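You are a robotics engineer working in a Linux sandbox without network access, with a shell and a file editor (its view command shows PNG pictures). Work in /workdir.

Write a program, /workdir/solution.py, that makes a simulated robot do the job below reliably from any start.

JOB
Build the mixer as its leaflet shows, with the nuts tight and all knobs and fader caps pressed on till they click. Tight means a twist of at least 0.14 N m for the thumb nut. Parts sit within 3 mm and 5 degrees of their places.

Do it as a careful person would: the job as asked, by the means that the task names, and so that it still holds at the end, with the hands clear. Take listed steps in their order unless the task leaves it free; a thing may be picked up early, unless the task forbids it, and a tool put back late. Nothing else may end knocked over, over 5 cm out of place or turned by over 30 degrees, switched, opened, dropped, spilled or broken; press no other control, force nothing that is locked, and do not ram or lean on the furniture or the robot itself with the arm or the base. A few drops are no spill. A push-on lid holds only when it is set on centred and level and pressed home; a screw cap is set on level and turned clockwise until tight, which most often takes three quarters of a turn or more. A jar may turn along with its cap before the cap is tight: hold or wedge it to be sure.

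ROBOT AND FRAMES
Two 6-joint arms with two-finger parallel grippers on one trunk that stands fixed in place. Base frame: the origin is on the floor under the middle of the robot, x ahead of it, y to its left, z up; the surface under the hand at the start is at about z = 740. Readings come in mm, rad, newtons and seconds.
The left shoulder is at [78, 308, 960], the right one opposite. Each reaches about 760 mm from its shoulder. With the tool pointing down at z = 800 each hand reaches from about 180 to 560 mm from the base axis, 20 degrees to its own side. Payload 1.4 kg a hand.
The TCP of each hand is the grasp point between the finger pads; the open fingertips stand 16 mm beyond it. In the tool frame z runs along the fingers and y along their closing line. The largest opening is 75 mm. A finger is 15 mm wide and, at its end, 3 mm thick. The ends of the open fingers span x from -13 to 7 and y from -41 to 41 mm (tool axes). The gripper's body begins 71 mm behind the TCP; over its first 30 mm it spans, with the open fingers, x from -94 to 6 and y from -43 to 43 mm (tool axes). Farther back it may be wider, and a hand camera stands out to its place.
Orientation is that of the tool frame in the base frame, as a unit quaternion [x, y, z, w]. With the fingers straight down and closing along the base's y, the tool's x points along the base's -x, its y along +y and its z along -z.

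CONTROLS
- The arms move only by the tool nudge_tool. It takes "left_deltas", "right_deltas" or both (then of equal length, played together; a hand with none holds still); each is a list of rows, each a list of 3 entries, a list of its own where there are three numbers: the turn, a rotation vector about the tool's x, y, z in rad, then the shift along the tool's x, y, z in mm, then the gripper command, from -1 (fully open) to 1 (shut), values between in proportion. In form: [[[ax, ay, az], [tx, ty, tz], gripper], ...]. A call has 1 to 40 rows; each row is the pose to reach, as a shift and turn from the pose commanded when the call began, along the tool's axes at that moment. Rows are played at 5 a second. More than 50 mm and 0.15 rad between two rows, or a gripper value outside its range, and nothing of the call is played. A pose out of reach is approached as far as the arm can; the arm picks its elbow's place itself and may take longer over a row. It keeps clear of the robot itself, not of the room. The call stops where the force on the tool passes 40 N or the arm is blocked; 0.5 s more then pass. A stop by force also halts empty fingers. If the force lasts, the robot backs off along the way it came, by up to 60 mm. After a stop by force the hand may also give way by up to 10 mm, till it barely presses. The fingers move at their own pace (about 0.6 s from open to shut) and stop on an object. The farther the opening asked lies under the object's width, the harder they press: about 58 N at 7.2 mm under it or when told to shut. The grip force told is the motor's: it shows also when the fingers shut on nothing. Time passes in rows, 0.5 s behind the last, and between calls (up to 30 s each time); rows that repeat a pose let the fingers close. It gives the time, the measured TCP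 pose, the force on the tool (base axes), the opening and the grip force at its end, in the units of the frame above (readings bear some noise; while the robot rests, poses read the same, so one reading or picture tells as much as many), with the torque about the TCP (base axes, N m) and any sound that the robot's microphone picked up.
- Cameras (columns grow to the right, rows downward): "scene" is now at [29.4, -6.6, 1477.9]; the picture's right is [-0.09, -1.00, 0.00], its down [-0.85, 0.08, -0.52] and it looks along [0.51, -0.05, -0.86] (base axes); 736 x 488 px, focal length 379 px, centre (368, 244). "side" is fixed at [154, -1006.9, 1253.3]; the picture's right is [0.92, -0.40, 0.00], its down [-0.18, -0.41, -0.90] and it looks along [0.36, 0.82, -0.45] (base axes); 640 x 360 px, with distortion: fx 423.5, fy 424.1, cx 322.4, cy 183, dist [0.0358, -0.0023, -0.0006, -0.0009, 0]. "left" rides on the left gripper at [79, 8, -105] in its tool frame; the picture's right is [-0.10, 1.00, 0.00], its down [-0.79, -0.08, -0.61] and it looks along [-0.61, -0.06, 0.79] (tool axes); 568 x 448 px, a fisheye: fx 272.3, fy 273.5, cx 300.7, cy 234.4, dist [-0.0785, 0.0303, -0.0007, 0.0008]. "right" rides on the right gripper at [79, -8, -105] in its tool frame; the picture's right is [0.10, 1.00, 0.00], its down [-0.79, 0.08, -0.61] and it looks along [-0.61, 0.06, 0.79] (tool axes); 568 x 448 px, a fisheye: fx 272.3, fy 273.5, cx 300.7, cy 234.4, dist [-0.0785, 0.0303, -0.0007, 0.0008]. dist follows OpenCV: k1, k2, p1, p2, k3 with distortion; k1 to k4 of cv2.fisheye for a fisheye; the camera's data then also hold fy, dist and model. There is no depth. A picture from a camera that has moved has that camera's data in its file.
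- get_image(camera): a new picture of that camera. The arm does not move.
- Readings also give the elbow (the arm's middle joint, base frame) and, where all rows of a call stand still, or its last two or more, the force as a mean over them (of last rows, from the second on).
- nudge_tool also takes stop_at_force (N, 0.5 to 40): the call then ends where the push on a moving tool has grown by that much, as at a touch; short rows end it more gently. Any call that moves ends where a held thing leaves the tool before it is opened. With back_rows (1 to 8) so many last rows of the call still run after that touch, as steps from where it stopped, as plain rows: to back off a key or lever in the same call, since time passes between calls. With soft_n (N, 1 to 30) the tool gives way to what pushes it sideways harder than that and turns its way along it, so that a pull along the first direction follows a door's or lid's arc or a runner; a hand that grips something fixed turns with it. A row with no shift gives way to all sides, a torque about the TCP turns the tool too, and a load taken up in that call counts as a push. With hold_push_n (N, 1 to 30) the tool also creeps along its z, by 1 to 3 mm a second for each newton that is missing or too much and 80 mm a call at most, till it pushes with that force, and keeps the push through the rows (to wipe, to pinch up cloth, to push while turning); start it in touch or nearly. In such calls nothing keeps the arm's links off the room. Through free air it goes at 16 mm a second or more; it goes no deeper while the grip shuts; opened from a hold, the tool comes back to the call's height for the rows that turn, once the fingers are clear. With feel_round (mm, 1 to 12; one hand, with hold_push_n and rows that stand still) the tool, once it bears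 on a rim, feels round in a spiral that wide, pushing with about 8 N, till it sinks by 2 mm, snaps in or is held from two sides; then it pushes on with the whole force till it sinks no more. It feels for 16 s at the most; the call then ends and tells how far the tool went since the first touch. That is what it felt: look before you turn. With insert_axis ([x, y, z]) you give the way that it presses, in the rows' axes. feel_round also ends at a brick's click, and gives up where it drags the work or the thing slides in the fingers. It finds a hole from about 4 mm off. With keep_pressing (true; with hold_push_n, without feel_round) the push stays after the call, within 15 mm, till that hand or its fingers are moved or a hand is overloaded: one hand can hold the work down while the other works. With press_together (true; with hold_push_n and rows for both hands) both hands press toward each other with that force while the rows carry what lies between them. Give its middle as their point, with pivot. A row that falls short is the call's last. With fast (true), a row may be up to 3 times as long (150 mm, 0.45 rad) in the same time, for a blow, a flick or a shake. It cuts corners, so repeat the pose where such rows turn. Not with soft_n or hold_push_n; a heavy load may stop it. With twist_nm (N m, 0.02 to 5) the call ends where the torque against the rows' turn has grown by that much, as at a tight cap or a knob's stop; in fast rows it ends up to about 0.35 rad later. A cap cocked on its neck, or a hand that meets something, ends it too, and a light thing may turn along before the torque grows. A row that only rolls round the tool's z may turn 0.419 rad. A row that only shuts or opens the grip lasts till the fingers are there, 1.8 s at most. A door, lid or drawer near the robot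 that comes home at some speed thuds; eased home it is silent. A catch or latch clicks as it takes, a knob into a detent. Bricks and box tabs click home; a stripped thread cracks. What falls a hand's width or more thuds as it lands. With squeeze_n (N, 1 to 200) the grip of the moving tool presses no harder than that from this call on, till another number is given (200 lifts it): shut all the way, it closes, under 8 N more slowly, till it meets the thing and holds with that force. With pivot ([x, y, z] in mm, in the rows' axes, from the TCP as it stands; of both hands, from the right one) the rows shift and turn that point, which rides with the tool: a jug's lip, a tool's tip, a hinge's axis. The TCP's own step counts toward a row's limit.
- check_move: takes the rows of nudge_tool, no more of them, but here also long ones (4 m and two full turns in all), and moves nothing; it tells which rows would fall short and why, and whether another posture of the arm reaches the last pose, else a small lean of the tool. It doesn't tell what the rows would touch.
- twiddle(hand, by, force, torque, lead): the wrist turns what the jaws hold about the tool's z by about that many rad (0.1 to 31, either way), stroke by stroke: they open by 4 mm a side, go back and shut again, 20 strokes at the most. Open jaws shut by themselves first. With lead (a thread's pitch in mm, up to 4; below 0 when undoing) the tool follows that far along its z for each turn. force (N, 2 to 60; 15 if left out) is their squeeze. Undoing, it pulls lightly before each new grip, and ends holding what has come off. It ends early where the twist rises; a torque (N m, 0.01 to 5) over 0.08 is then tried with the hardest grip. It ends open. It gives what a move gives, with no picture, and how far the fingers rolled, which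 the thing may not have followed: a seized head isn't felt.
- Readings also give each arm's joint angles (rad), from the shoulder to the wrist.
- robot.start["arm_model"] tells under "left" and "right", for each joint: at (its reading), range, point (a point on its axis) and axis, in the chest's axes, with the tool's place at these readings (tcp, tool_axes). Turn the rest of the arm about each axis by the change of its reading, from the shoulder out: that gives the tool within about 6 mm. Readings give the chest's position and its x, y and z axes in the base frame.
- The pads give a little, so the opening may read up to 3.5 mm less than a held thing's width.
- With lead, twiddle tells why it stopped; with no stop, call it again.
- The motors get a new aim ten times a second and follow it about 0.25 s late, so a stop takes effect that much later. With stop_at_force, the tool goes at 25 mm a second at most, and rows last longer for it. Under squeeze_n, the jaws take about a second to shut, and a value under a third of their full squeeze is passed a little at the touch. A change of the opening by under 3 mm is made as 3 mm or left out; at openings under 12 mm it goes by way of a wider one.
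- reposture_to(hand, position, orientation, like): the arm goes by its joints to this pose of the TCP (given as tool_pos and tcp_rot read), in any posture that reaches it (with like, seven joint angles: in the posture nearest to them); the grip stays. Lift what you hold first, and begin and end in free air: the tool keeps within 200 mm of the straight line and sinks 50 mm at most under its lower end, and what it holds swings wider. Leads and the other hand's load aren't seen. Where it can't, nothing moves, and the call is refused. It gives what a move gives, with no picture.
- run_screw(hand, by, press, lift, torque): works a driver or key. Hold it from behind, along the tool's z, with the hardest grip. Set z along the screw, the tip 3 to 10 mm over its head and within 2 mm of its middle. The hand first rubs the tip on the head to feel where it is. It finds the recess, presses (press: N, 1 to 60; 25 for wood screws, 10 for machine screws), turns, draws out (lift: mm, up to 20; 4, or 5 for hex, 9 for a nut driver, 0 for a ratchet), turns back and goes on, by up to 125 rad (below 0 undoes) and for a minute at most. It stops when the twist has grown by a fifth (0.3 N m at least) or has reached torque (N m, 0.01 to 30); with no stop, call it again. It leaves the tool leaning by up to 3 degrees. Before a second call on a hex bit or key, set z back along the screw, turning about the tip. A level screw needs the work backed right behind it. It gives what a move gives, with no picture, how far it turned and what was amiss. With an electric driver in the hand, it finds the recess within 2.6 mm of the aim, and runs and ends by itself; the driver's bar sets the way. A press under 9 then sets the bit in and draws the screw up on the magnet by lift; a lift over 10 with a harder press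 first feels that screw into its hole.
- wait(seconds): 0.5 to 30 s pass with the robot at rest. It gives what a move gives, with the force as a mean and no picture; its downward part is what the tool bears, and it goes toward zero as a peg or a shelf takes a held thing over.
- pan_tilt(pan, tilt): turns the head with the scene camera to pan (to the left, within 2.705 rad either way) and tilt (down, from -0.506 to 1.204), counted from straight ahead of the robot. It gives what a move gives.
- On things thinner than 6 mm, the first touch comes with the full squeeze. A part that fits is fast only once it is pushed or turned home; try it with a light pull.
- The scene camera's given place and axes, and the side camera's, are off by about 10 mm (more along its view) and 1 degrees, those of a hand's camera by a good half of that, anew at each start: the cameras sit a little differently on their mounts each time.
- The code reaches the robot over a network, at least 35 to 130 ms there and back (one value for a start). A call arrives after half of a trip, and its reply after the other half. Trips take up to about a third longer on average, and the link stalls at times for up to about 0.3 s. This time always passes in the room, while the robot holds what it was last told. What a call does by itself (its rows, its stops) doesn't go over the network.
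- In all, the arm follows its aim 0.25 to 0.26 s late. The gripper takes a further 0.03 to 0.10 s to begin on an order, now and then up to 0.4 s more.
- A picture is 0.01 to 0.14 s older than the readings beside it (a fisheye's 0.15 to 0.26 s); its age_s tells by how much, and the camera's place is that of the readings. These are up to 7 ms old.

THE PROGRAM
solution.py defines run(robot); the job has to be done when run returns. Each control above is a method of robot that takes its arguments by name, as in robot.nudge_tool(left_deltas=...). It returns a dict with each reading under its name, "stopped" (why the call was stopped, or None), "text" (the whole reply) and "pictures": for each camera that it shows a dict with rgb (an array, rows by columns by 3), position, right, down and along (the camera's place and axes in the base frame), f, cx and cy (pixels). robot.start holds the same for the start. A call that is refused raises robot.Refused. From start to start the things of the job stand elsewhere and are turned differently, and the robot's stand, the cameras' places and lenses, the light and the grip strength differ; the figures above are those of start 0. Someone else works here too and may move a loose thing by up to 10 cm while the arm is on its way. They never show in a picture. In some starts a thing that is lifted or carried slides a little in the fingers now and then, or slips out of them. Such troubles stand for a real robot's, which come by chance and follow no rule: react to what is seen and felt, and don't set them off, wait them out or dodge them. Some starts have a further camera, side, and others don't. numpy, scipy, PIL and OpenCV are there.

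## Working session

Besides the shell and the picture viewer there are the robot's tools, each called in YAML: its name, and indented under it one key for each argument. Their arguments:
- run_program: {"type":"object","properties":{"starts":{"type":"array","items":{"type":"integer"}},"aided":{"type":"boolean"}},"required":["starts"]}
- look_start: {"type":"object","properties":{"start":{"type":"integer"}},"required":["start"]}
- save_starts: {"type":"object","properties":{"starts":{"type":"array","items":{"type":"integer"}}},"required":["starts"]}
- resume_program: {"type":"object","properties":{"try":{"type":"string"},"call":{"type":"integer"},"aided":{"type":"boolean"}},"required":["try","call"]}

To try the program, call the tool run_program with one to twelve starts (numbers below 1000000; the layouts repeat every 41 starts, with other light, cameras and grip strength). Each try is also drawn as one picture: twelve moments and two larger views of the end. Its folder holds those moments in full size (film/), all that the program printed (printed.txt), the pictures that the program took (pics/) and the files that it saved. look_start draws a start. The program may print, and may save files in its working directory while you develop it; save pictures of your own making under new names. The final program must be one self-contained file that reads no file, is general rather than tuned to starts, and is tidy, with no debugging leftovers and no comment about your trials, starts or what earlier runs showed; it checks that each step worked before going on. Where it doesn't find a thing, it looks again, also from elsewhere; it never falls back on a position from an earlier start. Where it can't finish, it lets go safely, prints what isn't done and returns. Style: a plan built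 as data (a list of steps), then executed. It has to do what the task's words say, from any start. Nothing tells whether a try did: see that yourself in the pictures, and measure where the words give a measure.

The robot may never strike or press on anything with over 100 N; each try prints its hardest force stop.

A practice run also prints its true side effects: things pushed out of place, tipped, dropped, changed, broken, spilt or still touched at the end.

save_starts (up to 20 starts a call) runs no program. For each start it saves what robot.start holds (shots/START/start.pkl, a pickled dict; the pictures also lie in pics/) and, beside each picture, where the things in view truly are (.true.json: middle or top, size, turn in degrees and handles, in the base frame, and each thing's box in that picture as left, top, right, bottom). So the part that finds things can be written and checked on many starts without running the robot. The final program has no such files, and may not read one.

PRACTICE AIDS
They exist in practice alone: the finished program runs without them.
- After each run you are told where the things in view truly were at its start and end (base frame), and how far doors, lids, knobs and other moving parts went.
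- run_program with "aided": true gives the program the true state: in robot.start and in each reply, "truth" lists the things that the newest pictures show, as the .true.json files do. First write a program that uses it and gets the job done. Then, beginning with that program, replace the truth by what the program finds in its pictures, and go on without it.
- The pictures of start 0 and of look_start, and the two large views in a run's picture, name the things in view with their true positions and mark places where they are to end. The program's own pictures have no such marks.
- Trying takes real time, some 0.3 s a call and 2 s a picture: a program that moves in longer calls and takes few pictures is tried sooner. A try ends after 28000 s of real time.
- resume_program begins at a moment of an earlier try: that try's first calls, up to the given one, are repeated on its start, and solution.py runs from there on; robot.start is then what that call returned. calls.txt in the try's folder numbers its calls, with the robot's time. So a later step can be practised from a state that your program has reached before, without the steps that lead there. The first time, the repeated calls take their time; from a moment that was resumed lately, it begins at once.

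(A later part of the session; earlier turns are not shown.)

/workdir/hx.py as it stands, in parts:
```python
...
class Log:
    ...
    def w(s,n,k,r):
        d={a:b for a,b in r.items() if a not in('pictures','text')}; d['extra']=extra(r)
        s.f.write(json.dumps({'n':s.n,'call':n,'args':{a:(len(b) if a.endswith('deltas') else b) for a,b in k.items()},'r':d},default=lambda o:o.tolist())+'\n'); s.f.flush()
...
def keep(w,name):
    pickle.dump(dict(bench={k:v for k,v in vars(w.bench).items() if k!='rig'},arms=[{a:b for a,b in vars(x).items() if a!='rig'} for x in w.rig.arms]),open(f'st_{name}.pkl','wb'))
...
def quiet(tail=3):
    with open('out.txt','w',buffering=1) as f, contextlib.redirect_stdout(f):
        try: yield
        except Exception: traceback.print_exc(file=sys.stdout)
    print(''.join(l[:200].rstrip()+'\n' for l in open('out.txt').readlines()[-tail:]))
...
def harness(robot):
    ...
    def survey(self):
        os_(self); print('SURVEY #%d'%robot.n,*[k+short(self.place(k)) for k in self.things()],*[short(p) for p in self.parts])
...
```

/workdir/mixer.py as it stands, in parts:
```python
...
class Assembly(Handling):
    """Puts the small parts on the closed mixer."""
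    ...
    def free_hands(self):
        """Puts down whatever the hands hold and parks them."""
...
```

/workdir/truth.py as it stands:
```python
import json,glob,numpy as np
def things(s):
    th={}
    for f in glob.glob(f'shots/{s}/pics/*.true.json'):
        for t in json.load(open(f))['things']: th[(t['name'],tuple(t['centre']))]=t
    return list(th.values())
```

View /workdir/runs/042_start45/film.png

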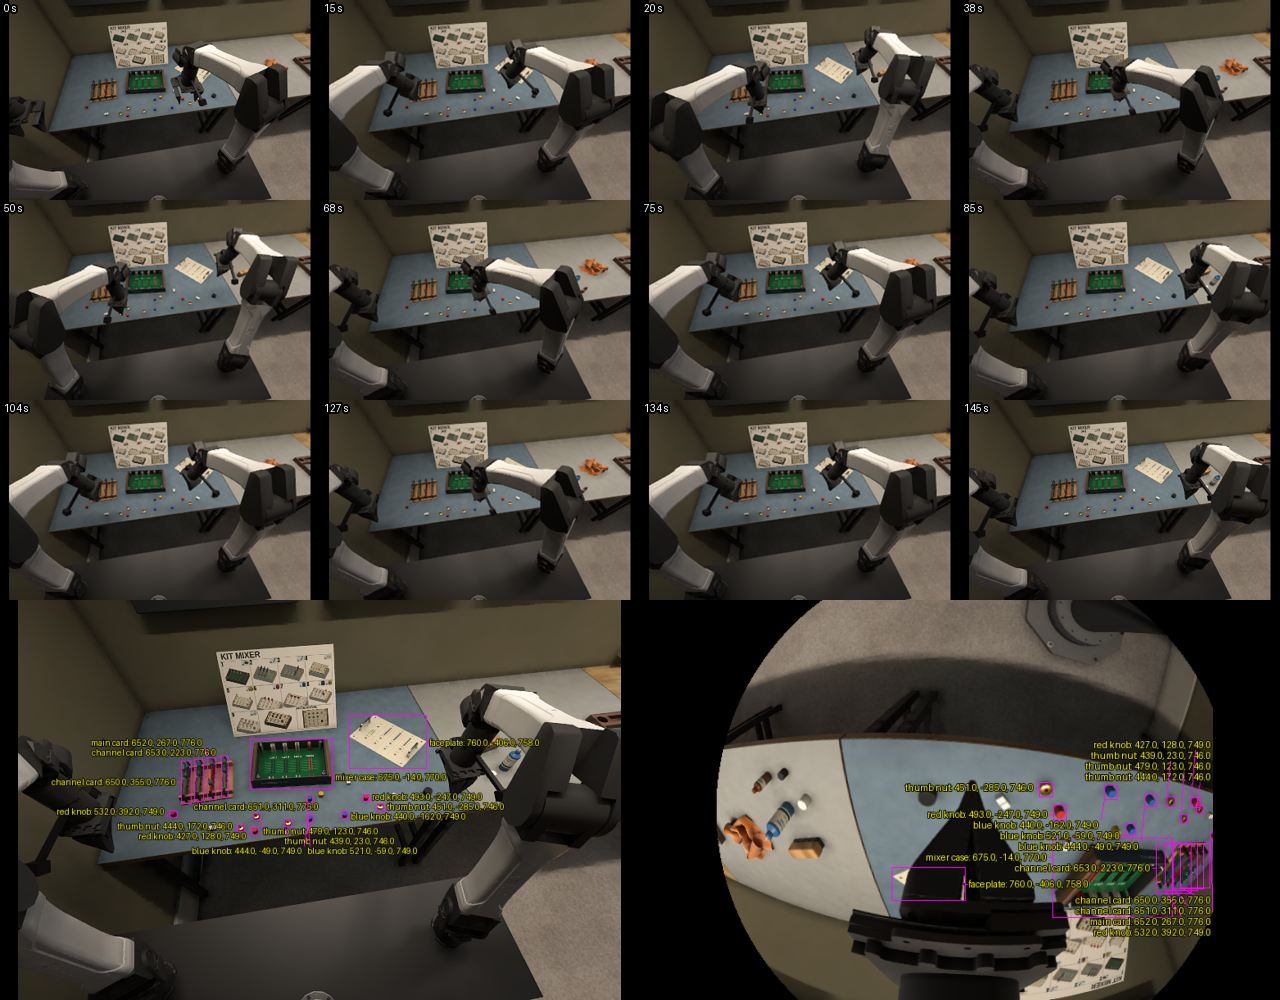

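```bash
cd /workdir && ls runs/042_start45/pics | head -50 && cat src/e_views.py src/f_bench.py
```

```text
000_left.json
000_left.png
000_right.json
000_right.png
000_scene.json
000_scene.png
000_side.json
000_side.png
005_left.json
005_left.png
006_right.json
006_right.png
008_left.json
008_left.png
009_right.json
009_right.png
011_left.json
011_left.png
012_right.json
012_right.png
015_left.json
015_left.png
016_right.json
016_right.png
018_left.json
018_left.png
019_right.json
019_right.png
021_left.json
021_left.png
023_right.json
023_right.png
025_left.json
025_left.png
026_right.json
026_right.png
031_left.json
031_left.png
032_right.json
032_right.png
034_left.json
034_left.png
035_right.json
035_right.png
037_left.json
037_left.png
038_right.json
038_right.png
041_left.json
041_left.png
# ---------------------------------------------------------------- what a hand camera sees on the table

CELL, GRID_CORNER = 2.5, np.array([100.0, -800.0])
GRID = GRID_CORNER + CELL * np.moveaxis(np.indices((350, 620)), 0, -1)
# Colours as they differ from the table's: the range of hue (degrees) and of strength, in log ratios.
TINTS = {"blue": (105, 165, 0.2, 9), "red": (-28, 10, 0.45, 9), "yellow": (-96, -54, 0.38, 9), "wood": (-62, -38, 0.4, 9),
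         "green": (-165, -115, 0.35, 9), "teal": (165, 195, 0.22, 9), "pale": (-85, -25, 0.1, 0.4), "table": (0, 361, -1, 0.075)}


def disc(radius):
    return cv2.getStructuringElement(cv2.MORPH_ELLIPSE, (2 * int(radius / CELL) + 1,) * 2)


def cells(points):
    index = np.round((points[..., :2] - GRID_CORNER) / CELL).astype(int)
    return tuple(np.moveaxis(np.clip(index, 0, np.array(GRID.shape[:2]) - 1), -1, 0))


class Part:
    """A nut, knob or cap that stands loose on the table."""

    def __init__(self, kind, T, weight=1.0):
        self.kind, self.pose, self.weight = kind, T, weight

    @property
    def place(self):
        return self.pose[:2, 3]


class View:
    """A hand camera's picture, placed in the room by the newest calibration."""

    def __init__(self, arm):
        self.arm, self.picture = arm, arm.picture()
        self.reading, self.fingers, self.held = arm.reading, arm.fingers(), arm.carried()
        logs = np.log(cv2.GaussianBlur(self.picture.rgb.astype(np.float32), (0, 0), 0.8) + 10)
        self.light, tint = np.exp(logs.max(-1)), logs[..., ::2] - logs[..., 1:2]
        if arm.table_tint is None:
            tints = self.on_grid(np.dstack([tint, self.light]), 0, GRID[100:240:2, 120:520:2]).reshape(-1, 3)
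            counts, *edges = np.histogram2d(*tints[tints[:, 2] > 55, :2].T, 30, [[-0.3, 0.06], [-0.12, 0.24]])
            peak = np.unravel_index(cv2.GaussianBlur(counts, (0, 0), 1).argmax(), counts.shape)
            arm.table_tint = np.array([edge[k:k + 2].mean() for edge, k in zip(edges, peak)])
        self.tint = tint - arm.table_tint
        hue, strength = np.arctan2(self.tint[..., 1], self.tint[..., 0]) / DEG, norm(self.tint, axis=-1)
        self.masks = {name: ((hue - a) % 360 < b - a) & (c < strength) & (strength < d) for name, (a, b, c, d) in TINTS.items()}
        self.masks["table"] &= self.light > 42
        self.masks["pale"] &= self.light > 100

    @property
    def tool(self):
        return self.arm.rig.calibration.true_pose(self.reading, self.arm.side)

    @property
    def camera(self):
        return self.tool @ inv(self.arm.tool_in_camera)

    def pixels_of(self, points):
        return self.picture.project(apply(inv(self.camera), points))

    def on_grid(self, image, height, grid=GRID):
        """An image of the picture's size, laid onto the level plane at a height over the table."""
        pixels = self.pixels_of(np.dstack([grid, np.full(grid.shape[:2], TABLE + height)]))
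        pixels = np.where(self.picture.shows(pixels)[..., None], pixels, -9).astype(np.float32)
        return cv2.remap(image.astype(np.float32), pixels[..., 0], pixels[..., 1], cv2.INTER_LINEAR)

    def covered(self, scene=()):
        """The pixels that show the fingers, something of the scene, or nothing of use."""
        pixels = np.moveaxis(np.indices(self.light.shape)[::-1, 1::3, 1::3], 0, -1)
        bodies = [self.fingers, *self.held] + [(solids, inv(self.camera) @ T) for solids, T in scene]
        hit = cast(bodies, self.picture.rays(pixels.reshape(-1, 2)))[1].reshape(pixels.shape[:2]) >= 0
        hit = (hit | ~self.picture.shows(pixels)).astype(np.uint8)
        return cv2.dilate(cv2.resize(hit, self.light.shape[::-1], interpolation=cv2.INTER_NEAREST), np.ones((3, 3))) > 0

    def best_rectangle(self, tint, half, height):
        """The score and pose of the rectangle on the table that a colour fills best."""
        inside, table = (self.on_grid(self.masks[name], height, GRID[::2, ::2]) for name in (tint, "table"))
        offsets = (np.moveaxis(np.indices((75, 75)), 0, -1) - 37) * 2 * CELL
        trials = []
        for yaw in np.arange(0, 180, 7.5) * DEG:
            beyond = (abs(offsets @ about_z(yaw)[:2, :2]) - half).max(-1)
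            core, ring = (beyond < 0) * 1.0, ((beyond > 0) & (beyond < 25)) * 1.0
            scores = sum(cv2.filter2D(image, -1, kernel, borderType=cv2.BORDER_CONSTANT)
                         for image, kernel in ((inside, core - 2 * ring), (table, 0.3 * ring - core))) / core.sum()
            trials.append((scores.max(), on_table(*GRID[::2, ::2].reshape(-1, 2)[scores.argmax()], yaw)))
        return max(trials, key=lambda trial: trial[0])

    def evidence(self, tints, scene):
        """For each tint an image that is high where it shows beside a scene's things, and low where table or rack is bare."""
        free = ~self.covered(scene)
        bare = self.masks["table"] | self.masks["wood"]
        return {tint: cv2.GaussianBlur(((self.masks[tint] - 0.5 * bare) * free).astype(np.float32), (0, 0), 1.5) for tint in tints}

    def likeness(self, solids, T):
        """How well the picture's reds and greens agree with those of a model at T in the camera's frame."""
        pixels = np.moveaxis(np.indices(self.light.shape)[::-1, ::2, ::2], 0, -1).reshape(-1, 2)
        pixels = pixels[self.picture.shows(pixels)]
        colour, index, _ = cast([(solids, T), self.fingers, *self.held], self.picture.rays(pixels))
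        own = (index >= 0) & (index < len(solids)) & (colour[:, 0] > 0)
        if own.sum() < 50:
            return 0.0
        redness = np.log((colour[own, 0] + 10) / (colour[own, 1] + 10))
        return np.corrcoef(redness, self.tint[pixels[own, 1], pixels[own, 0], 0])[0, 1]

    def fit_part(self, kind, T):
        """Fits a part that stands on the table near T."""
        spread = (1e-3, 1e-3, 0.5 if kind == "cap" else 1e-3, 20, 20, 0.5)
        return Fit(self.picture, PART_MODELS[kind] + GROUND, inv(self.camera) @ T, spread, [self.fingers],
                   reaches=(5, 3, 2, 2), spacing=2.0)

    def find_part(self, kind, T):
        """The pose of a part that stands within a finger's width or two of T, or None."""
        camera, cap = self.camera, kind == "cap"
        solids = PART_MODELS[kind] + (GROUND if T[2, 3] < TABLE + 30 else PLATE_GROUND)

        def grounded(seen):
            ray = seen[:3, 3] + 9 * UP - camera[:3, 3]
            return pose(about_z(yaw_of(seen)), camera[:3, 3] + ray * (T[2, 3] + 9 - camera[2, 3]) / ray[2] - 9 * UP)

        starts = likely_poses(self.picture, solids, inv(camera) @ T, [self.fingers], 28, 20 * DEG * cap, 0, 4)
        fits = [Fit(self.picture, solids, inv(camera) @ grounded(near), (1e-3, 1e-3, 0.5 if cap else 1e-3, 20, 20, 6),
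                    [self.fingers], reaches=(5, 3, 2, 2), spacing=2.0) for near in [T] + [camera @ start for start in starts]]
        fits = [fit for fit in fits if fit.quality > 0.55 and self.is_coloured_like(kind, fit.pose)]
        return grounded(camera @ max(fits, key=lambda fit: fit.merit).pose) if fits else None

    def is_coloured_like(self, kind, T):
        """Whether the picture has a part's colour where that part would be at T in the camera's frame."""
        points = [(x, y, z) for x in (-5, 0, 5) for y in (-5, 0, 5) for z in (4, 8, 12)]
        pixels = self.picture.project(apply(T, points))
        rows, columns = np.round(pixels[self.picture.shows(pixels)]).astype(int).T[::-1]
        counts = {name: self.masks[name][rows, columns].sum() for name in ("red", "blue", "yellow")}
        own = "yellow" if kind == "nut" else kind
        return counts[own] > 8 if own in counts else max(counts.values()) < 6

    def has_even_top(self, place):
        """Whether a yellow part has the evenly lit top of a knob, and not the gleam and the hole of a nut."""
        patch = np.array([(x, y, 0) for x in range(-4, 5) for y in range(-4, 5) if x * x + y * y <= 20])
        colours = self.picture.colours(self.pixels_of(place + 18 * UP + patch[::2, None] + patch)) + 10
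        light, blueness = colours.sum(-1), np.log(colours[..., 2] / colours[..., 1]).mean(1) - self.arm.table_tint[1]
        return (light.std(1) / light.mean(1) + np.maximum(blueness + 0.35, 0)).min() < 0.065

    def parts(self, scene, table):
        """The loose parts in the picture. scene: the large things; table: the cells of the table's top."""
        camera, free = self.camera, ~self.covered(scene)
        coloured = self.masks["red"] | self.masks["blue"] | self.masks["yellow"]
        plain = ~self.masks["table"] & ~cv2.dilate(coloured.astype(np.uint8), np.ones((5, 5))).astype(bool)
        found = []
        for tint, mask in [(name, self.masks[name]) for name in ("red", "blue", "yellow")] + [("plain", plain)]:
            mask = cv2.morphologyEx((mask & free).astype(np.uint8), cv2.MORPH_OPEN, np.ones((2, 2)))
            for contour in cv2.findContours(mask, cv2.RETR_CCOMP, cv2.CHAIN_APPROX_SIMPLE)[0]:
                if cv2.contourArea(contour) < 700:
                    cv2.drawContours(mask, [cv2.convexHull(contour) if tint == "yellow" else contour], -1, 1, -1)
            depth = cv2.GaussianBlur(cv2.distanceTransform(mask, cv2.DIST_L2, 5), (0, 0), 1)
            peaks = np.argwhere((depth > 2) & (depth == cv2.dilate(depth, np.ones((9, 9)))))
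            for row, column in sorted(peaks, key=lambda peak: -depth[tuple(peak)]):
                ray = camera[:3, :3] @ self.picture.rays((column, row))
                distance = (TABLE + 8 - camera[2, 3]) / min(ray[2], -0.01)
                spot, scale = camera[:3, 3] + distance * ray, distance / self.picture.focal[0]
                radius = (depth[row, column] + 0.8) * scale
                if distance > 620 or not 5 < radius < 20 or not table[cells(spot)]:
                    continue
                angles = np.arange(24) * np.pi / 12
                ring = (column, row) + np.c_[np.cos(angles), np.sin(angles)] * (radius + 10) / scale
                ring = np.round(ring[self.picture.shows(ring)]).astype(int).T[::-1]
                if self.masks["table"][tuple(ring)].sum() >= 9 and all(norm(p.place - spot[:2]) > 14 for p in found):
                    found += self.name_part(tint, radius, spot, distance)
        return found

    def name_part(self, tint, radius, spot, distance):
        """The part, if any, that fits a round blob of a tint."""
        if tint == "yellow":
            trials = [("yellow" if self.has_even_top(spot - 8 * UP) else "nut", 0)]
        elif tint == "plain":
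            trials = [("black", 0)] if radius > 11.7 else [("cap", yaw * DEG) for yaw in range(0, 180, 30)]
        else:
            trials = [(tint, 0)]
        fits = [(kind, self.fit_part(kind, on_table(*spot[:2], yaw))) for kind, yaw in trials]
        kind, fit = max(fits, key=lambda named: named[1].merit)
        T = levelled(self.camera @ fit.pose)
        sure = fit.quality > (0.3 if kind == "nut" else 0.5)
        return [Part(kind, T, (0.5 + fit.quality / 2) * (300 / distance) ** 3)] if sure else []


# ---------------------------------------------------------------- what is known of the bench

TALL, BODY_FRONT = 400.0, 158.0
MAIN_SLOT = 2  # of the rack
# Where the hands look from: x, y (mirrored for the right hand), z, yaw and tilt in degrees.
OUTLOOKS = ((350, 410, 950, 0, 0), (500, 420, 950, 5, 20), (400, 330, 970, 10, 18), (430, 240, 950, -30, 20),
            (470, 130, 920, 10, 24), (350, 120, 930, -10, 2), (390, 70, 940, -12, 20))
PARKING = (330, 410, 950, 0, 0)
FAIR_FIT = {"case": 0.5, "rack": 0.52, "plate": 0.6, "card": 0.52}  # the least share of a thing's edges that a picture must show


def outlook(arm, x, y, z, yaw, tilt):
    return arm.within_reach(hand_pose((x, y * arm.side, z), yaw * arm.side * DEG, tilt * DEG))


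def agreed(sightings):
    """The parts that several sightings add up to."""
    def support(part, radius):
        return sum(other.weight for other in sightings if other.kind == part.kind and norm(other.place - part.place) < radius)

    parts = []
    for part in sorted(sightings, key=lambda part: -support(part, 16) - support(part, 5) - part.weight):
        if all(norm(other.place - part.place) > 20 + 8 * (support(part, 5) < 0.5) for other in parts):
            parts.append(Part(part.kind, part.pose, support(part, 16)))
    return parts


class Bench:
    """Where things are, how far the mixer is built, and where there is room."""

    def __init__(self, rig):
        self.rig, self.calibration = rig, rig.calibration
        self.racked, self.carded, self.closed = set(range(4)), set(), False
        self.fitted, self.parts = [], []
        self.table = self.low = None
        self.stray = None  # the pose of a card that is neither in the rack nor fitted
        self.chance = np.random.default_rng(0)

    def things(self):
        return ["case", "rack"] + ([] if self.closed else ["plate"])

    def place(self, thing):
        return self.stray if thing == "card" else self.calibration.place(thing)

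    @property
    def main_is_out(self):
        return MAIN_SLOT not in self.racked and 3 not in self.carded

    def model(self, thing, without=None):
        if thing == "plate":
            return plate_model()
        if thing == "rack":
            return rack_model() + [s for k in self.racked for s in card_model(k == MAIN_SLOT, RACK_SLOTS[k], RACK_FLOOR)]
        if self.closed:
            return closed_model() + [s.at(seat.home) for seat in self.fitted if seat is not without for s in PART_MODELS[seat.kind]]
        return case_model() + [s for k in self.carded for s in card_model(k == 3, COLUMNS[k], CASE_FLOOR)]

    def scene(self, without=()):
        strays = [] if self.stray is None or "card" in without else [(stray_model(self.main_is_out), self.stray)]
        return [(self.model(thing), self.place(thing)) for thing in self.things() if thing not in without] + strays

    def fit(self, view, thing, guess, slide=30):
        others = [view.fingers, *view.held] + [(solids, inv(view.camera) @ T) for solids, T in self.scene(self.things())]
        return locate(view.picture, self.model(thing) + GROUND, inv(view.camera) @ guess, LOOSE, others, slide)

    def fit_stray(self, view, guess, slide=8):
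        others = [(solids, inv(view.camera) @ T) for solids, T in self.scene(["card"]) + [(GROUND, on_table(0, 0))]]
        return locate(view.picture, stray_model(self.main_is_out), inv(view.camera) @ guess, (0.1, 0.15, 0.1, 6, 6, 6),
                      [view.fingers, *others], slide, 0, 0, 2)

    def likely_strays(self, views):
        """The views that show most of a stray card's colours, and poses of it that climbed towards those colours."""
        marks = card_marks(self.main_is_out)
        board = next(iter(marks))
        scene = [([s for s in solids if not 1.1 < s.colours[0, 0] / s.colours[0, 1] < 2], T) for solids, T in self.scene()]
        images = {view: view.evidence(marks, scene) for view in views}
        areas = {view: view.on_grid(images[view][board] > 0.5, 25) * self.table * (norm(GRID - view.camera[:2, 3], axis=-1) < 450)
                 for view in views}
        views = sorted(views, key=lambda view: -areas[view].sum())[:5]
        likelihood = sum(areas[view] for view in views).ravel().astype(float) + 1e-9

        def scores(poses):
            total = 0
            for (tint, points), view in itertools.product(marks.items(), views):
                pixels = view.pixels_of((poses @ np.c_[points, np.ones(len(points))].T)[:, :3].swapaxes(1, 2)).astype(np.float32)
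                total += cv2.remap(images[view][tint], pixels, None, cv2.INTER_LINEAR).mean(1) * (1 if tint == board else 0.4)
            return total

        count, middle = 20000, shift(z=18)
        places = GRID.reshape(-1, 2)[self.chance.choice(len(likelihood), count, p=likelihood / likelihood.sum())]
        turns = Rotation.from_euler("ZXY", self.chance.uniform(-1, 1, (count, 3)) * (180, 15, 110), degrees=True)
        poses = twists(np.c_[turns.as_rotvec(), places, TABLE + self.chance.uniform(0, 60, count)]) @ inv(middle)
        poses = poses[np.argsort(-scores(poses))[:200]]
        for size in np.geomspace(1, 0.15, 24):
            steps = self.chance.normal(0, size, (12, len(poses), 6)) * (0.12, 0.4, 0.12, 7, 12, 7)
            steps[0] = 0
            trials = poses @ middle @ twists(steps) @ inv(middle)
            poses = trials[scores(trials.reshape(-1, 4, 4)).reshape(12, -1).argmax(0), np.arange(len(poses))]
        distinct = []
        for T in poses[np.argsort(-scores(poses))]:
            if len(distinct) < 5 and all(abs(apply(T - other, [(0, -80, 0), (0, 80, 0), (0, 0, 60)])).max() > 14 for other in distinct):
                distinct.append(T)
        return views[:3], distinct

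    def find_stray(self, views):
        """The pose of the missing card, be it fallen over or back in a slot."""
        views, guesses = self.likely_strays(views)
        guesses += [self.place("rack") @ shift(x, 0, RACK_FLOOR) for k, x in enumerate(RACK_SLOTS) if k not in self.racked]
        guesses += [self.place("case") @ shift(COLUMNS[len(self.carded)], 0, CASE_FLOOR)]
        trials = []
        for guess in guesses:
            fits = {view: self.fit_stray(view, guess) for view in views}
            best = max(views, key=lambda view: fits[view].merit)
            trials.append((sum(max(fit.quality - 0.35, 0) * fit.merit for fit in fits.values()), fits[best], best))
        _, fit, view = max(trials, key=lambda trial: trial[0])
        if fit.quality < FAIR_FIT["card"]:
            raise Trouble("the missing card is not to be seen")
        return view.camera @ fit.pose

    def learn(self, view, thing, fit):
        return self.calibration.learn(thing, view.reading, view.arm.side, inv(view.arm.tool_in_camera) @ fit.pose)

    def search(self, views, thing, rival=None):
        """Finds a large thing anywhere in the pictures and notes its place; gives its view and fit."""
        mark = {"case": ("pale", (125, 90), 50) if self.closed else ("green", (122, 86), 20),
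                "rack": ("wood", (88, 83), 12), "plate": ("pale", (125, 90), 2)}[thing]
        rectangles = sorted(((*view.best_rectangle(*mark), view) for view in views), key=lambda r: -r[0])
        for score, T, view in rectangles[:3]:
            turns = np.arange(0, 360, 90 if thing == "rack" else 180) * DEG
            fits = [self.fit(view, thing, T @ pose(about_z(turn)), 25) for turn in turns if score > 0.15]
            fits = [fit for fit in fits + [rival] if fit and fit.quality > FAIR_FIT[thing] + 0.06 * (fit is not rival)
                    and len(fit.outline) > 100 and lean_of(view.camera @ fit.pose) < 12 * DEG and abs((view.camera @ fit.pose)[2, 3] - TABLE) < 35]
            if fits:
                fit = max(fits, key=lambda f: f.quality + view.likeness(self.model(thing), f.pose))
                if not self.learn(view, thing, fit):
                    self.calibration.put(thing, view.camera @ fit.pose, 60)
                    if not self.learn(view, thing, fit):
                        continue
                return view, fit
        return None

    def sight(self, view, thing):
        """The pose of a large thing in a view, be it where it was expected or not."""
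        if thing == "card":
            fit = self.fit_stray(view, self.stray, 20)
            if fit.quality < FAIR_FIT[thing]:
                raise Trouble("the card is not where it was")
            self.stray = view.camera @ fit.pose
            return self.stray
        self.calibration.loosen(thing, 0.4)
        fit = self.fit(view, thing, self.place(thing), 20)
        if fit.quality < FAIR_FIT[thing] + 0.12 or not self.learn(view, thing, fit):
            found = self.search([view], thing, fit)
            if found is None:
                raise Trouble(f"the {thing} is not where it was")
            fit = found[1]
        return view.camera @ fit.pose

    def survey(self):
        """Looks the table over with both hands, from other places each time, and maps it."""
        views, (left, right) = [], self.rig.arms
        for places in zip(OUTLOOKS, OUTLOOKS[::-1]):
            aside = self.chance.uniform(-1, 1, 5) * (25, 25, 10, 10, 3) * (self.table is not None)
            reply = self.rig.move({arm: [outlook(arm, *(place + aside))] for arm, place in zip((left, right), places)}, 0, rest=3)
            if reply["stopped"]:
                raise Trouble("an arm was stopped while looking round")
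            views += [View(left), View(right)]
        left.move(outlook(left, *PARKING))
        self.take_in(views)

    def take_in(self, views):
        """Makes the map anew from a round of pictures."""
        riding = [(part.kind, inv(self.place("case")) @ part.pose) for part in self.parts if part.pose[2, 3] > TABLE + 30]
        self.stray = None
        for thing in self.things():
            found = self.search(views, thing)
            if found is None:
                raise Trouble(f"the {thing} is not to be seen")
            for view in sorted(views, key=lambda v: v.arm is not found[0].arm):
                if view is not found[0] and self.shows(view, thing):
                    fit = self.fit(view, thing, self.place(thing))
                    if fit.quality > 0.7 and len(fit.outline) > 150:
                        self.learn(view, thing, fit)
        self.map_table(views)
        if len(self.racked) + len(self.carded) < len(COLUMNS):
            self.stray = self.find_stray(views)
        self.parts = agreed([part for view in views for part in view.parts(self.scene(), self.table)])
        self.parts += [Part(kind, self.place("case") @ T) for kind, T in riding]

    def notice(self, view):
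        """Brings the loose parts that a view shows up to date, and gives them."""
        noticed = []
        for seen in view.parts(self.scene(), self.table):
            nearest = min(self.parts, key=lambda part: norm(part.place - seen.place), default=None)
            if nearest is None or norm(nearest.place - seen.place) > 20:
                if seen.weight > 1.5:
                    self.parts.append(seen)
                    noticed.append(seen)
            elif nearest.kind == seen.kind and seen.weight > 1.5 and nearest not in noticed:
                nearest.pose = seen.pose
                noticed.append(nearest)
        return noticed

    def shows(self, view, thing):
        corners = apply(self.place(thing), [(x, y, 20) for x in (-90, 0, 90) for y in (-70, 0, 70)])
        return view.picture.shows(view.pixels_of(corners)).sum() >= 7 and norm(corners[4] - view.camera[:3, 3]) < 520

    def map_table(self, views):
        """Marks the table's top, and all room on it and before it that has nothing tall in it."""
        bare = sum(view.on_grid(view.masks["table"] & ~view.covered(), 0) for view in views) > 0.8
        bare = cv2.morphologyEx(bare.astype(np.uint8), cv2.MORPH_OPEN, disc(8))
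        known = bare | (self.relief(self.scene(), np.zeros(bare.shape, np.float32)) > 0)
        labels, stats = cv2.connectedComponentsWithStats(cv2.morphologyEx(known, cv2.MORPH_CLOSE, disc(45)))[1:3]
        low = labels == 1 + stats[1:, cv2.CC_STAT_AREA].argmax()
        hull = cv2.convexHull(np.argwhere(low & bare)[:, ::-1].astype(np.int32))
        self.table = cv2.fillConvexPoly(np.zeros_like(bare), hull, 1) > 0
        low |= ~np.logical_or.accumulate(low) & low.any(0)
        self.low = (cv2.morphologyEx(low.astype(np.uint8), cv2.MORPH_CLOSE, disc(10)) > 0) & (GRID[..., 0] > BODY_FRONT)

    def obstacles(self, without=()):
        """The relief of everything on the bench, a little wider than it is."""
        parts = [(PART_MODELS[part.kind], part.pose) for part in self.parts if part not in without and "parts" not in without]
        return cv2.dilate(self.relief(self.scene(without) + parts), disc(CELL))

    def relief(self, scene, heights=None):
        """The height of what stands on each cell of the grid."""
        heights = np.where(self.low, 0, TALL).astype(np.float32) if heights is None else heights
        for corners in sorted((apply(T, s.corners) for solids, T in scene for s in solids), key=lambda c: c[:, 2].max()):
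            outline = cv2.convexHull(np.round((corners[:, 1::-1] - GRID_CORNER[::-1]) / CELL * 16).astype(np.int32))
            cv2.fillConvexPoly(heights, outline, float(corners[:, 2].max() - TABLE), shift=4)
        return heights
```

```bash
cd /workdir && cat dv.py ob.py && cat > solution.py <<'E'
import sys; sys.path.insert(0,'/workdir')
from hx import *
def run(robot):
  with quiet(10):
    robot=harness(robot); w=Assembly(robot); keep(w,'0'); w.free_hands(); w.bench.survey()
E
```

```text
import json,glob,pickle,cv2,numpy as np
import mixer as M
from mixer import *
from mont import mont
from truth import things
np.set_printoptions(precision=2,suppress=True,linewidth=170)
def rdir(run): return sorted(glob.glob(f'/workdir/runs/{run}*'),key=len)[0]
def load(run,i):
    f=glob.glob(f'{rdir(run)}/pics/{int(i):03d}_*.png')[0]; d=json.load(open(f[:-3]+'json')); d['rgb']=cv2.imread(f)[...,::-1].copy(); c=Picture(d); c.name=f.split('_')[-1][:-4]; return c
def save(im,f='v/a.png'): cv2.imwrite('/workdir/'+f,np.ascontiguousarray(im[...,::-1]))
def shot(s): return pickle.load(open(f'/workdir/shots/{s}/start.pkl','rb'))
def draw(pic,fits,k=2,gamma=.75,crop=None):
    im=cv2.resize((255*(pic.rgb/255.)**gamma).astype(np.uint8),None,fx=k,fy=k,interpolation=cv2.INTER_CUBIC); P=[]
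    for f in fits:
        o=getattr(f,'outline',f)
        if not hasattr(o,'pixels'): continue
        good=getattr(f,'found',np.ones(len(o),bool)); P.append(o.pixels)
        for p,g in zip(o.pixels,good): cv2.circle(im,tuple(np.round((p+.5)*k-.5).astype(int)),1 if k>2.4 else 0,(0,255,255) if g else (255,0,255),-1)
    if crop is not None and P:
        uv=np.vstack(P); a=np.maximum((uv.min(0)-crop)*k,0).astype(int); b=((uv.max(0)+crop)*k).astype(int); im=im[a[1]:b[1],a[0]:b[0]]
    return np.ascontiguousarray(im[::-1,::-1] if pic.fisheye is not None else im)
class OffView(View):
    tool=property(lambda s:s._tool)
def offview(pic,tool,tic,opening,tint,held=()):
    v=OffView.__new__(OffView); v._tool=tool
    a=type('A',(),{})(); a.picture=lambda:pic; a.reading=tool; a.fingers=lambda:(finger_model(opening),tic); a.carried=lambda:list(held); a.table_tint=tint; a.tool_in_camera=tic; a.opening=opening
    View.__init__(v,a); return v
def records(run):
    f=open(rdir(run)+'/views.pkl','rb'); out=[]
    while 1:
        try: out.append(pickle.load(f))
        except EOFError: break
    fs=[x for x in sorted(glob.glob(rdir(run)+'/pics/*_[lr]*.png'),key=lambda x:int(x.split('/')[-1].split('_')[0])) if int(x.split('/')[-1].split('_')[0])>0]
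    pos=[np.array(json.load(open(x[:-3]+'json'))['position']) for x in fs]; k=0
    for r in out:
        while k<len(fs) and norm(pos[k]-r['position'])>.3: k+=1
        r['id']=int(fs[k].split('/')[-1].split('_')[0]) if k<len(fs) else None; k+=1
    return {r['n']:r for r in out}
def loadmodel(k): return PART_MODELS.get(k) or (plate_model() if k=='plate' else card_model(False))
def view(run,n,R=None):
    r=(R or records(run))[n]; v=offview(load(run,r['id']),r['tool'],r['tic'],r['opening'],r['tint'],[(loadmodel(r['load'][0]),r['tic']@r['load'][1])] if r['load'] else []); v.rec=r; return v
def allrecords(run):
    f=open(rdir(run)+'/views.pkl','rb'); out=[]
    while 1:
        try: out.append(pickle.load(f))
        except EOFError: break
    fs=[x for x in sorted(glob.glob(rdir(run)+'/pics/*_[lr]*.png'),key=lambda x:int(x.split('/')[-1].split('_')[0])) if int(x.split('/')[-1].split('_')[0])>0]
    for r,x in zip(out,fs): r['id']=int(x.split('/')[-1].split('_')[0])
    assert len(out)==len(fs)
    return out
def rview(run,r):
    v=offview(load(run,r['id']),r['tool'],r['tic'],r['opening'],r['tint'],[(loadmodel(r['load'][0]),r['tic']@r['load'][1])] if r['load'] else []); v.rec=r; return v
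# offline bench from the survey that ended at call n of a run
from dv import *
from sv import Stub,mapim
def bench_at(run,n,racked=range(4),carded=(),closed=False):
    A=allrecords(run); R=[r for r in A if n-23<=r['n']<=n]; after=[r for r in A if r['n']>n]
    rig=Rig(Stub(shot(0))); b=Bench(rig); b.racked=set(racked); b.carded=set(carded); b.closed=closed
    for k,T in (after[0] if after else R[-1])['things'].items(): rig.calibration.put(k,T)
    views=[rview(run,r) for r in R]; b.map_table(views); b.parts=agreed([p for v in views for p in v.parts(b.scene(),b.table)])
    return b,views
def first_bench(run):
    R=[r for r in allrecords(run) if r['n']<=24][:14]; rig=Rig(Stub(shot(0))); b=Bench(rig); views=[]
    for r in R:
        a=getattr(rig,r['name']); a.tool_in_camera=r['tic']; a.reading,a.opening=r['tool'],r['opening']; a.table_tint=r['tint']; a.picture=lambda r=r:load(run,r['id']); views.append(View(a))
    b.take_in(views); return b,views
def state(run,n):
    import hx
    class Rb: pass
    return hx.revive(Assembly,Rb(),f'{rdir(run)}/st_{n}.pkl')
```

run_program:
  starts: [45]
  aided: true

```text
start 45: the program ran to its end; ended at 25 s after 24 calls; force stops 0; side effects: none; picture: runs/043_start45/film.png
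truly, at the start (base frame, mm): mixer case middle [675.0, -14.0, 770.0], turned -95.0 degrees; channel card middle [650.0, 355.0, 776.0], turned -89.0 degrees; channel card middle [653.0, 223.0, 776.0], turned -89.0 degrees; channel card middle [651.0, 311.0, 776.0], turned -89.0 degrees; main card middle [652.0, 267.0, 776.0], turned -89.0 degrees; faceplate middle [760.0, -406.0, 758.0], turned 40.0 degrees; thumb nut middle [444.0, 172.0, 746.0], turned -15.0 degrees; thumb nut middle [479.0, 123.0, 746.0], turned 175.0 degrees; thumb nut middle [439.0, 23.0, 746.0], turned 36.0 degrees; thumb nut middle [451.0, -285.0, 746.0], turned 57.0 degrees; red knob middle [427.0, 128.0, 749.0], turned 143.0 degrees; red knob middle [532.0, 392.0, 749.0], turned 116.0 degrees; red knob middle [493.0, -247.0, 749.0], turned -136.0 degrees; blue knob middle [440.0, -162.0, 749.0], turned 127.0 degrees; blue knob middle [521.0, -59.0, 749.0], turned -40.0 degrees; blue knob middle [444.0, -49.0, 749.0], turned 83.0 degrees
truly, at the end (base frame, mm): mixer case middle [675.0, -14.0, 770.0], turned -95.0 degrees; channel card middle [650.0, 355.0, 776.0], turned -89.0 degrees; channel card middle [653.0, 223.0, 776.0], turned -89.0 degrees; channel card middle [651.0, 311.0, 776.0], turned -89.0 degrees; main card middle [652.0, 267.0, 776.0], turned -89.0 degrees; faceplate middle [760.0, -406.0, 758.0], turned 40.0 degrees; thumb nut middle [444.0, 172.0, 746.0], turned -15.0 degrees; thumb nut middle [479.0, 123.0, 746.0], turned 175.0 degrees; thumb nut middle [439.0, 23.0, 746.0], turned 36.0 degrees; thumb nut middle [451.0, -285.0, 746.0], turned 57.0 degrees; red knob middle [427.0, 128.0, 749.0], turned 143.0 degrees; red knob middle [532.0, 392.0, 749.0], turned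 116.0 degrees; red knob middle [493.0, -247.0, 749.0], turned -136.0 degrees; blue knob middle [440.0, -162.0, 749.0], turned 127.0 degrees; blue knob middle [521.0, -59.0, 749.0], turned -40.0 degrees; blue knob middle [444.0, -49.0, 749.0], turned 83.0 degrees
                                                                          ~~~~~~~~~~~~~~^^
  File "/workdir/hx.py", line 141, in survey
    os_(self); print('SURVEY #%d'%robot.n,*[k+short(self.place(k)) for k in self.things()],*[short(p) for p in self.parts])
    ~~~^^^^^^
  File "/workdir/mixer.py", line 1189, in survey
    self.take_in(views)
    ~~~~~~~~~~~~^^^^^^^
  File "/workdir/mixer.py", line 1198, in take_in
    raise Trouble(f"the {thing} is not to be seen")
mixer.Trouble: the plate is not to be seen
```

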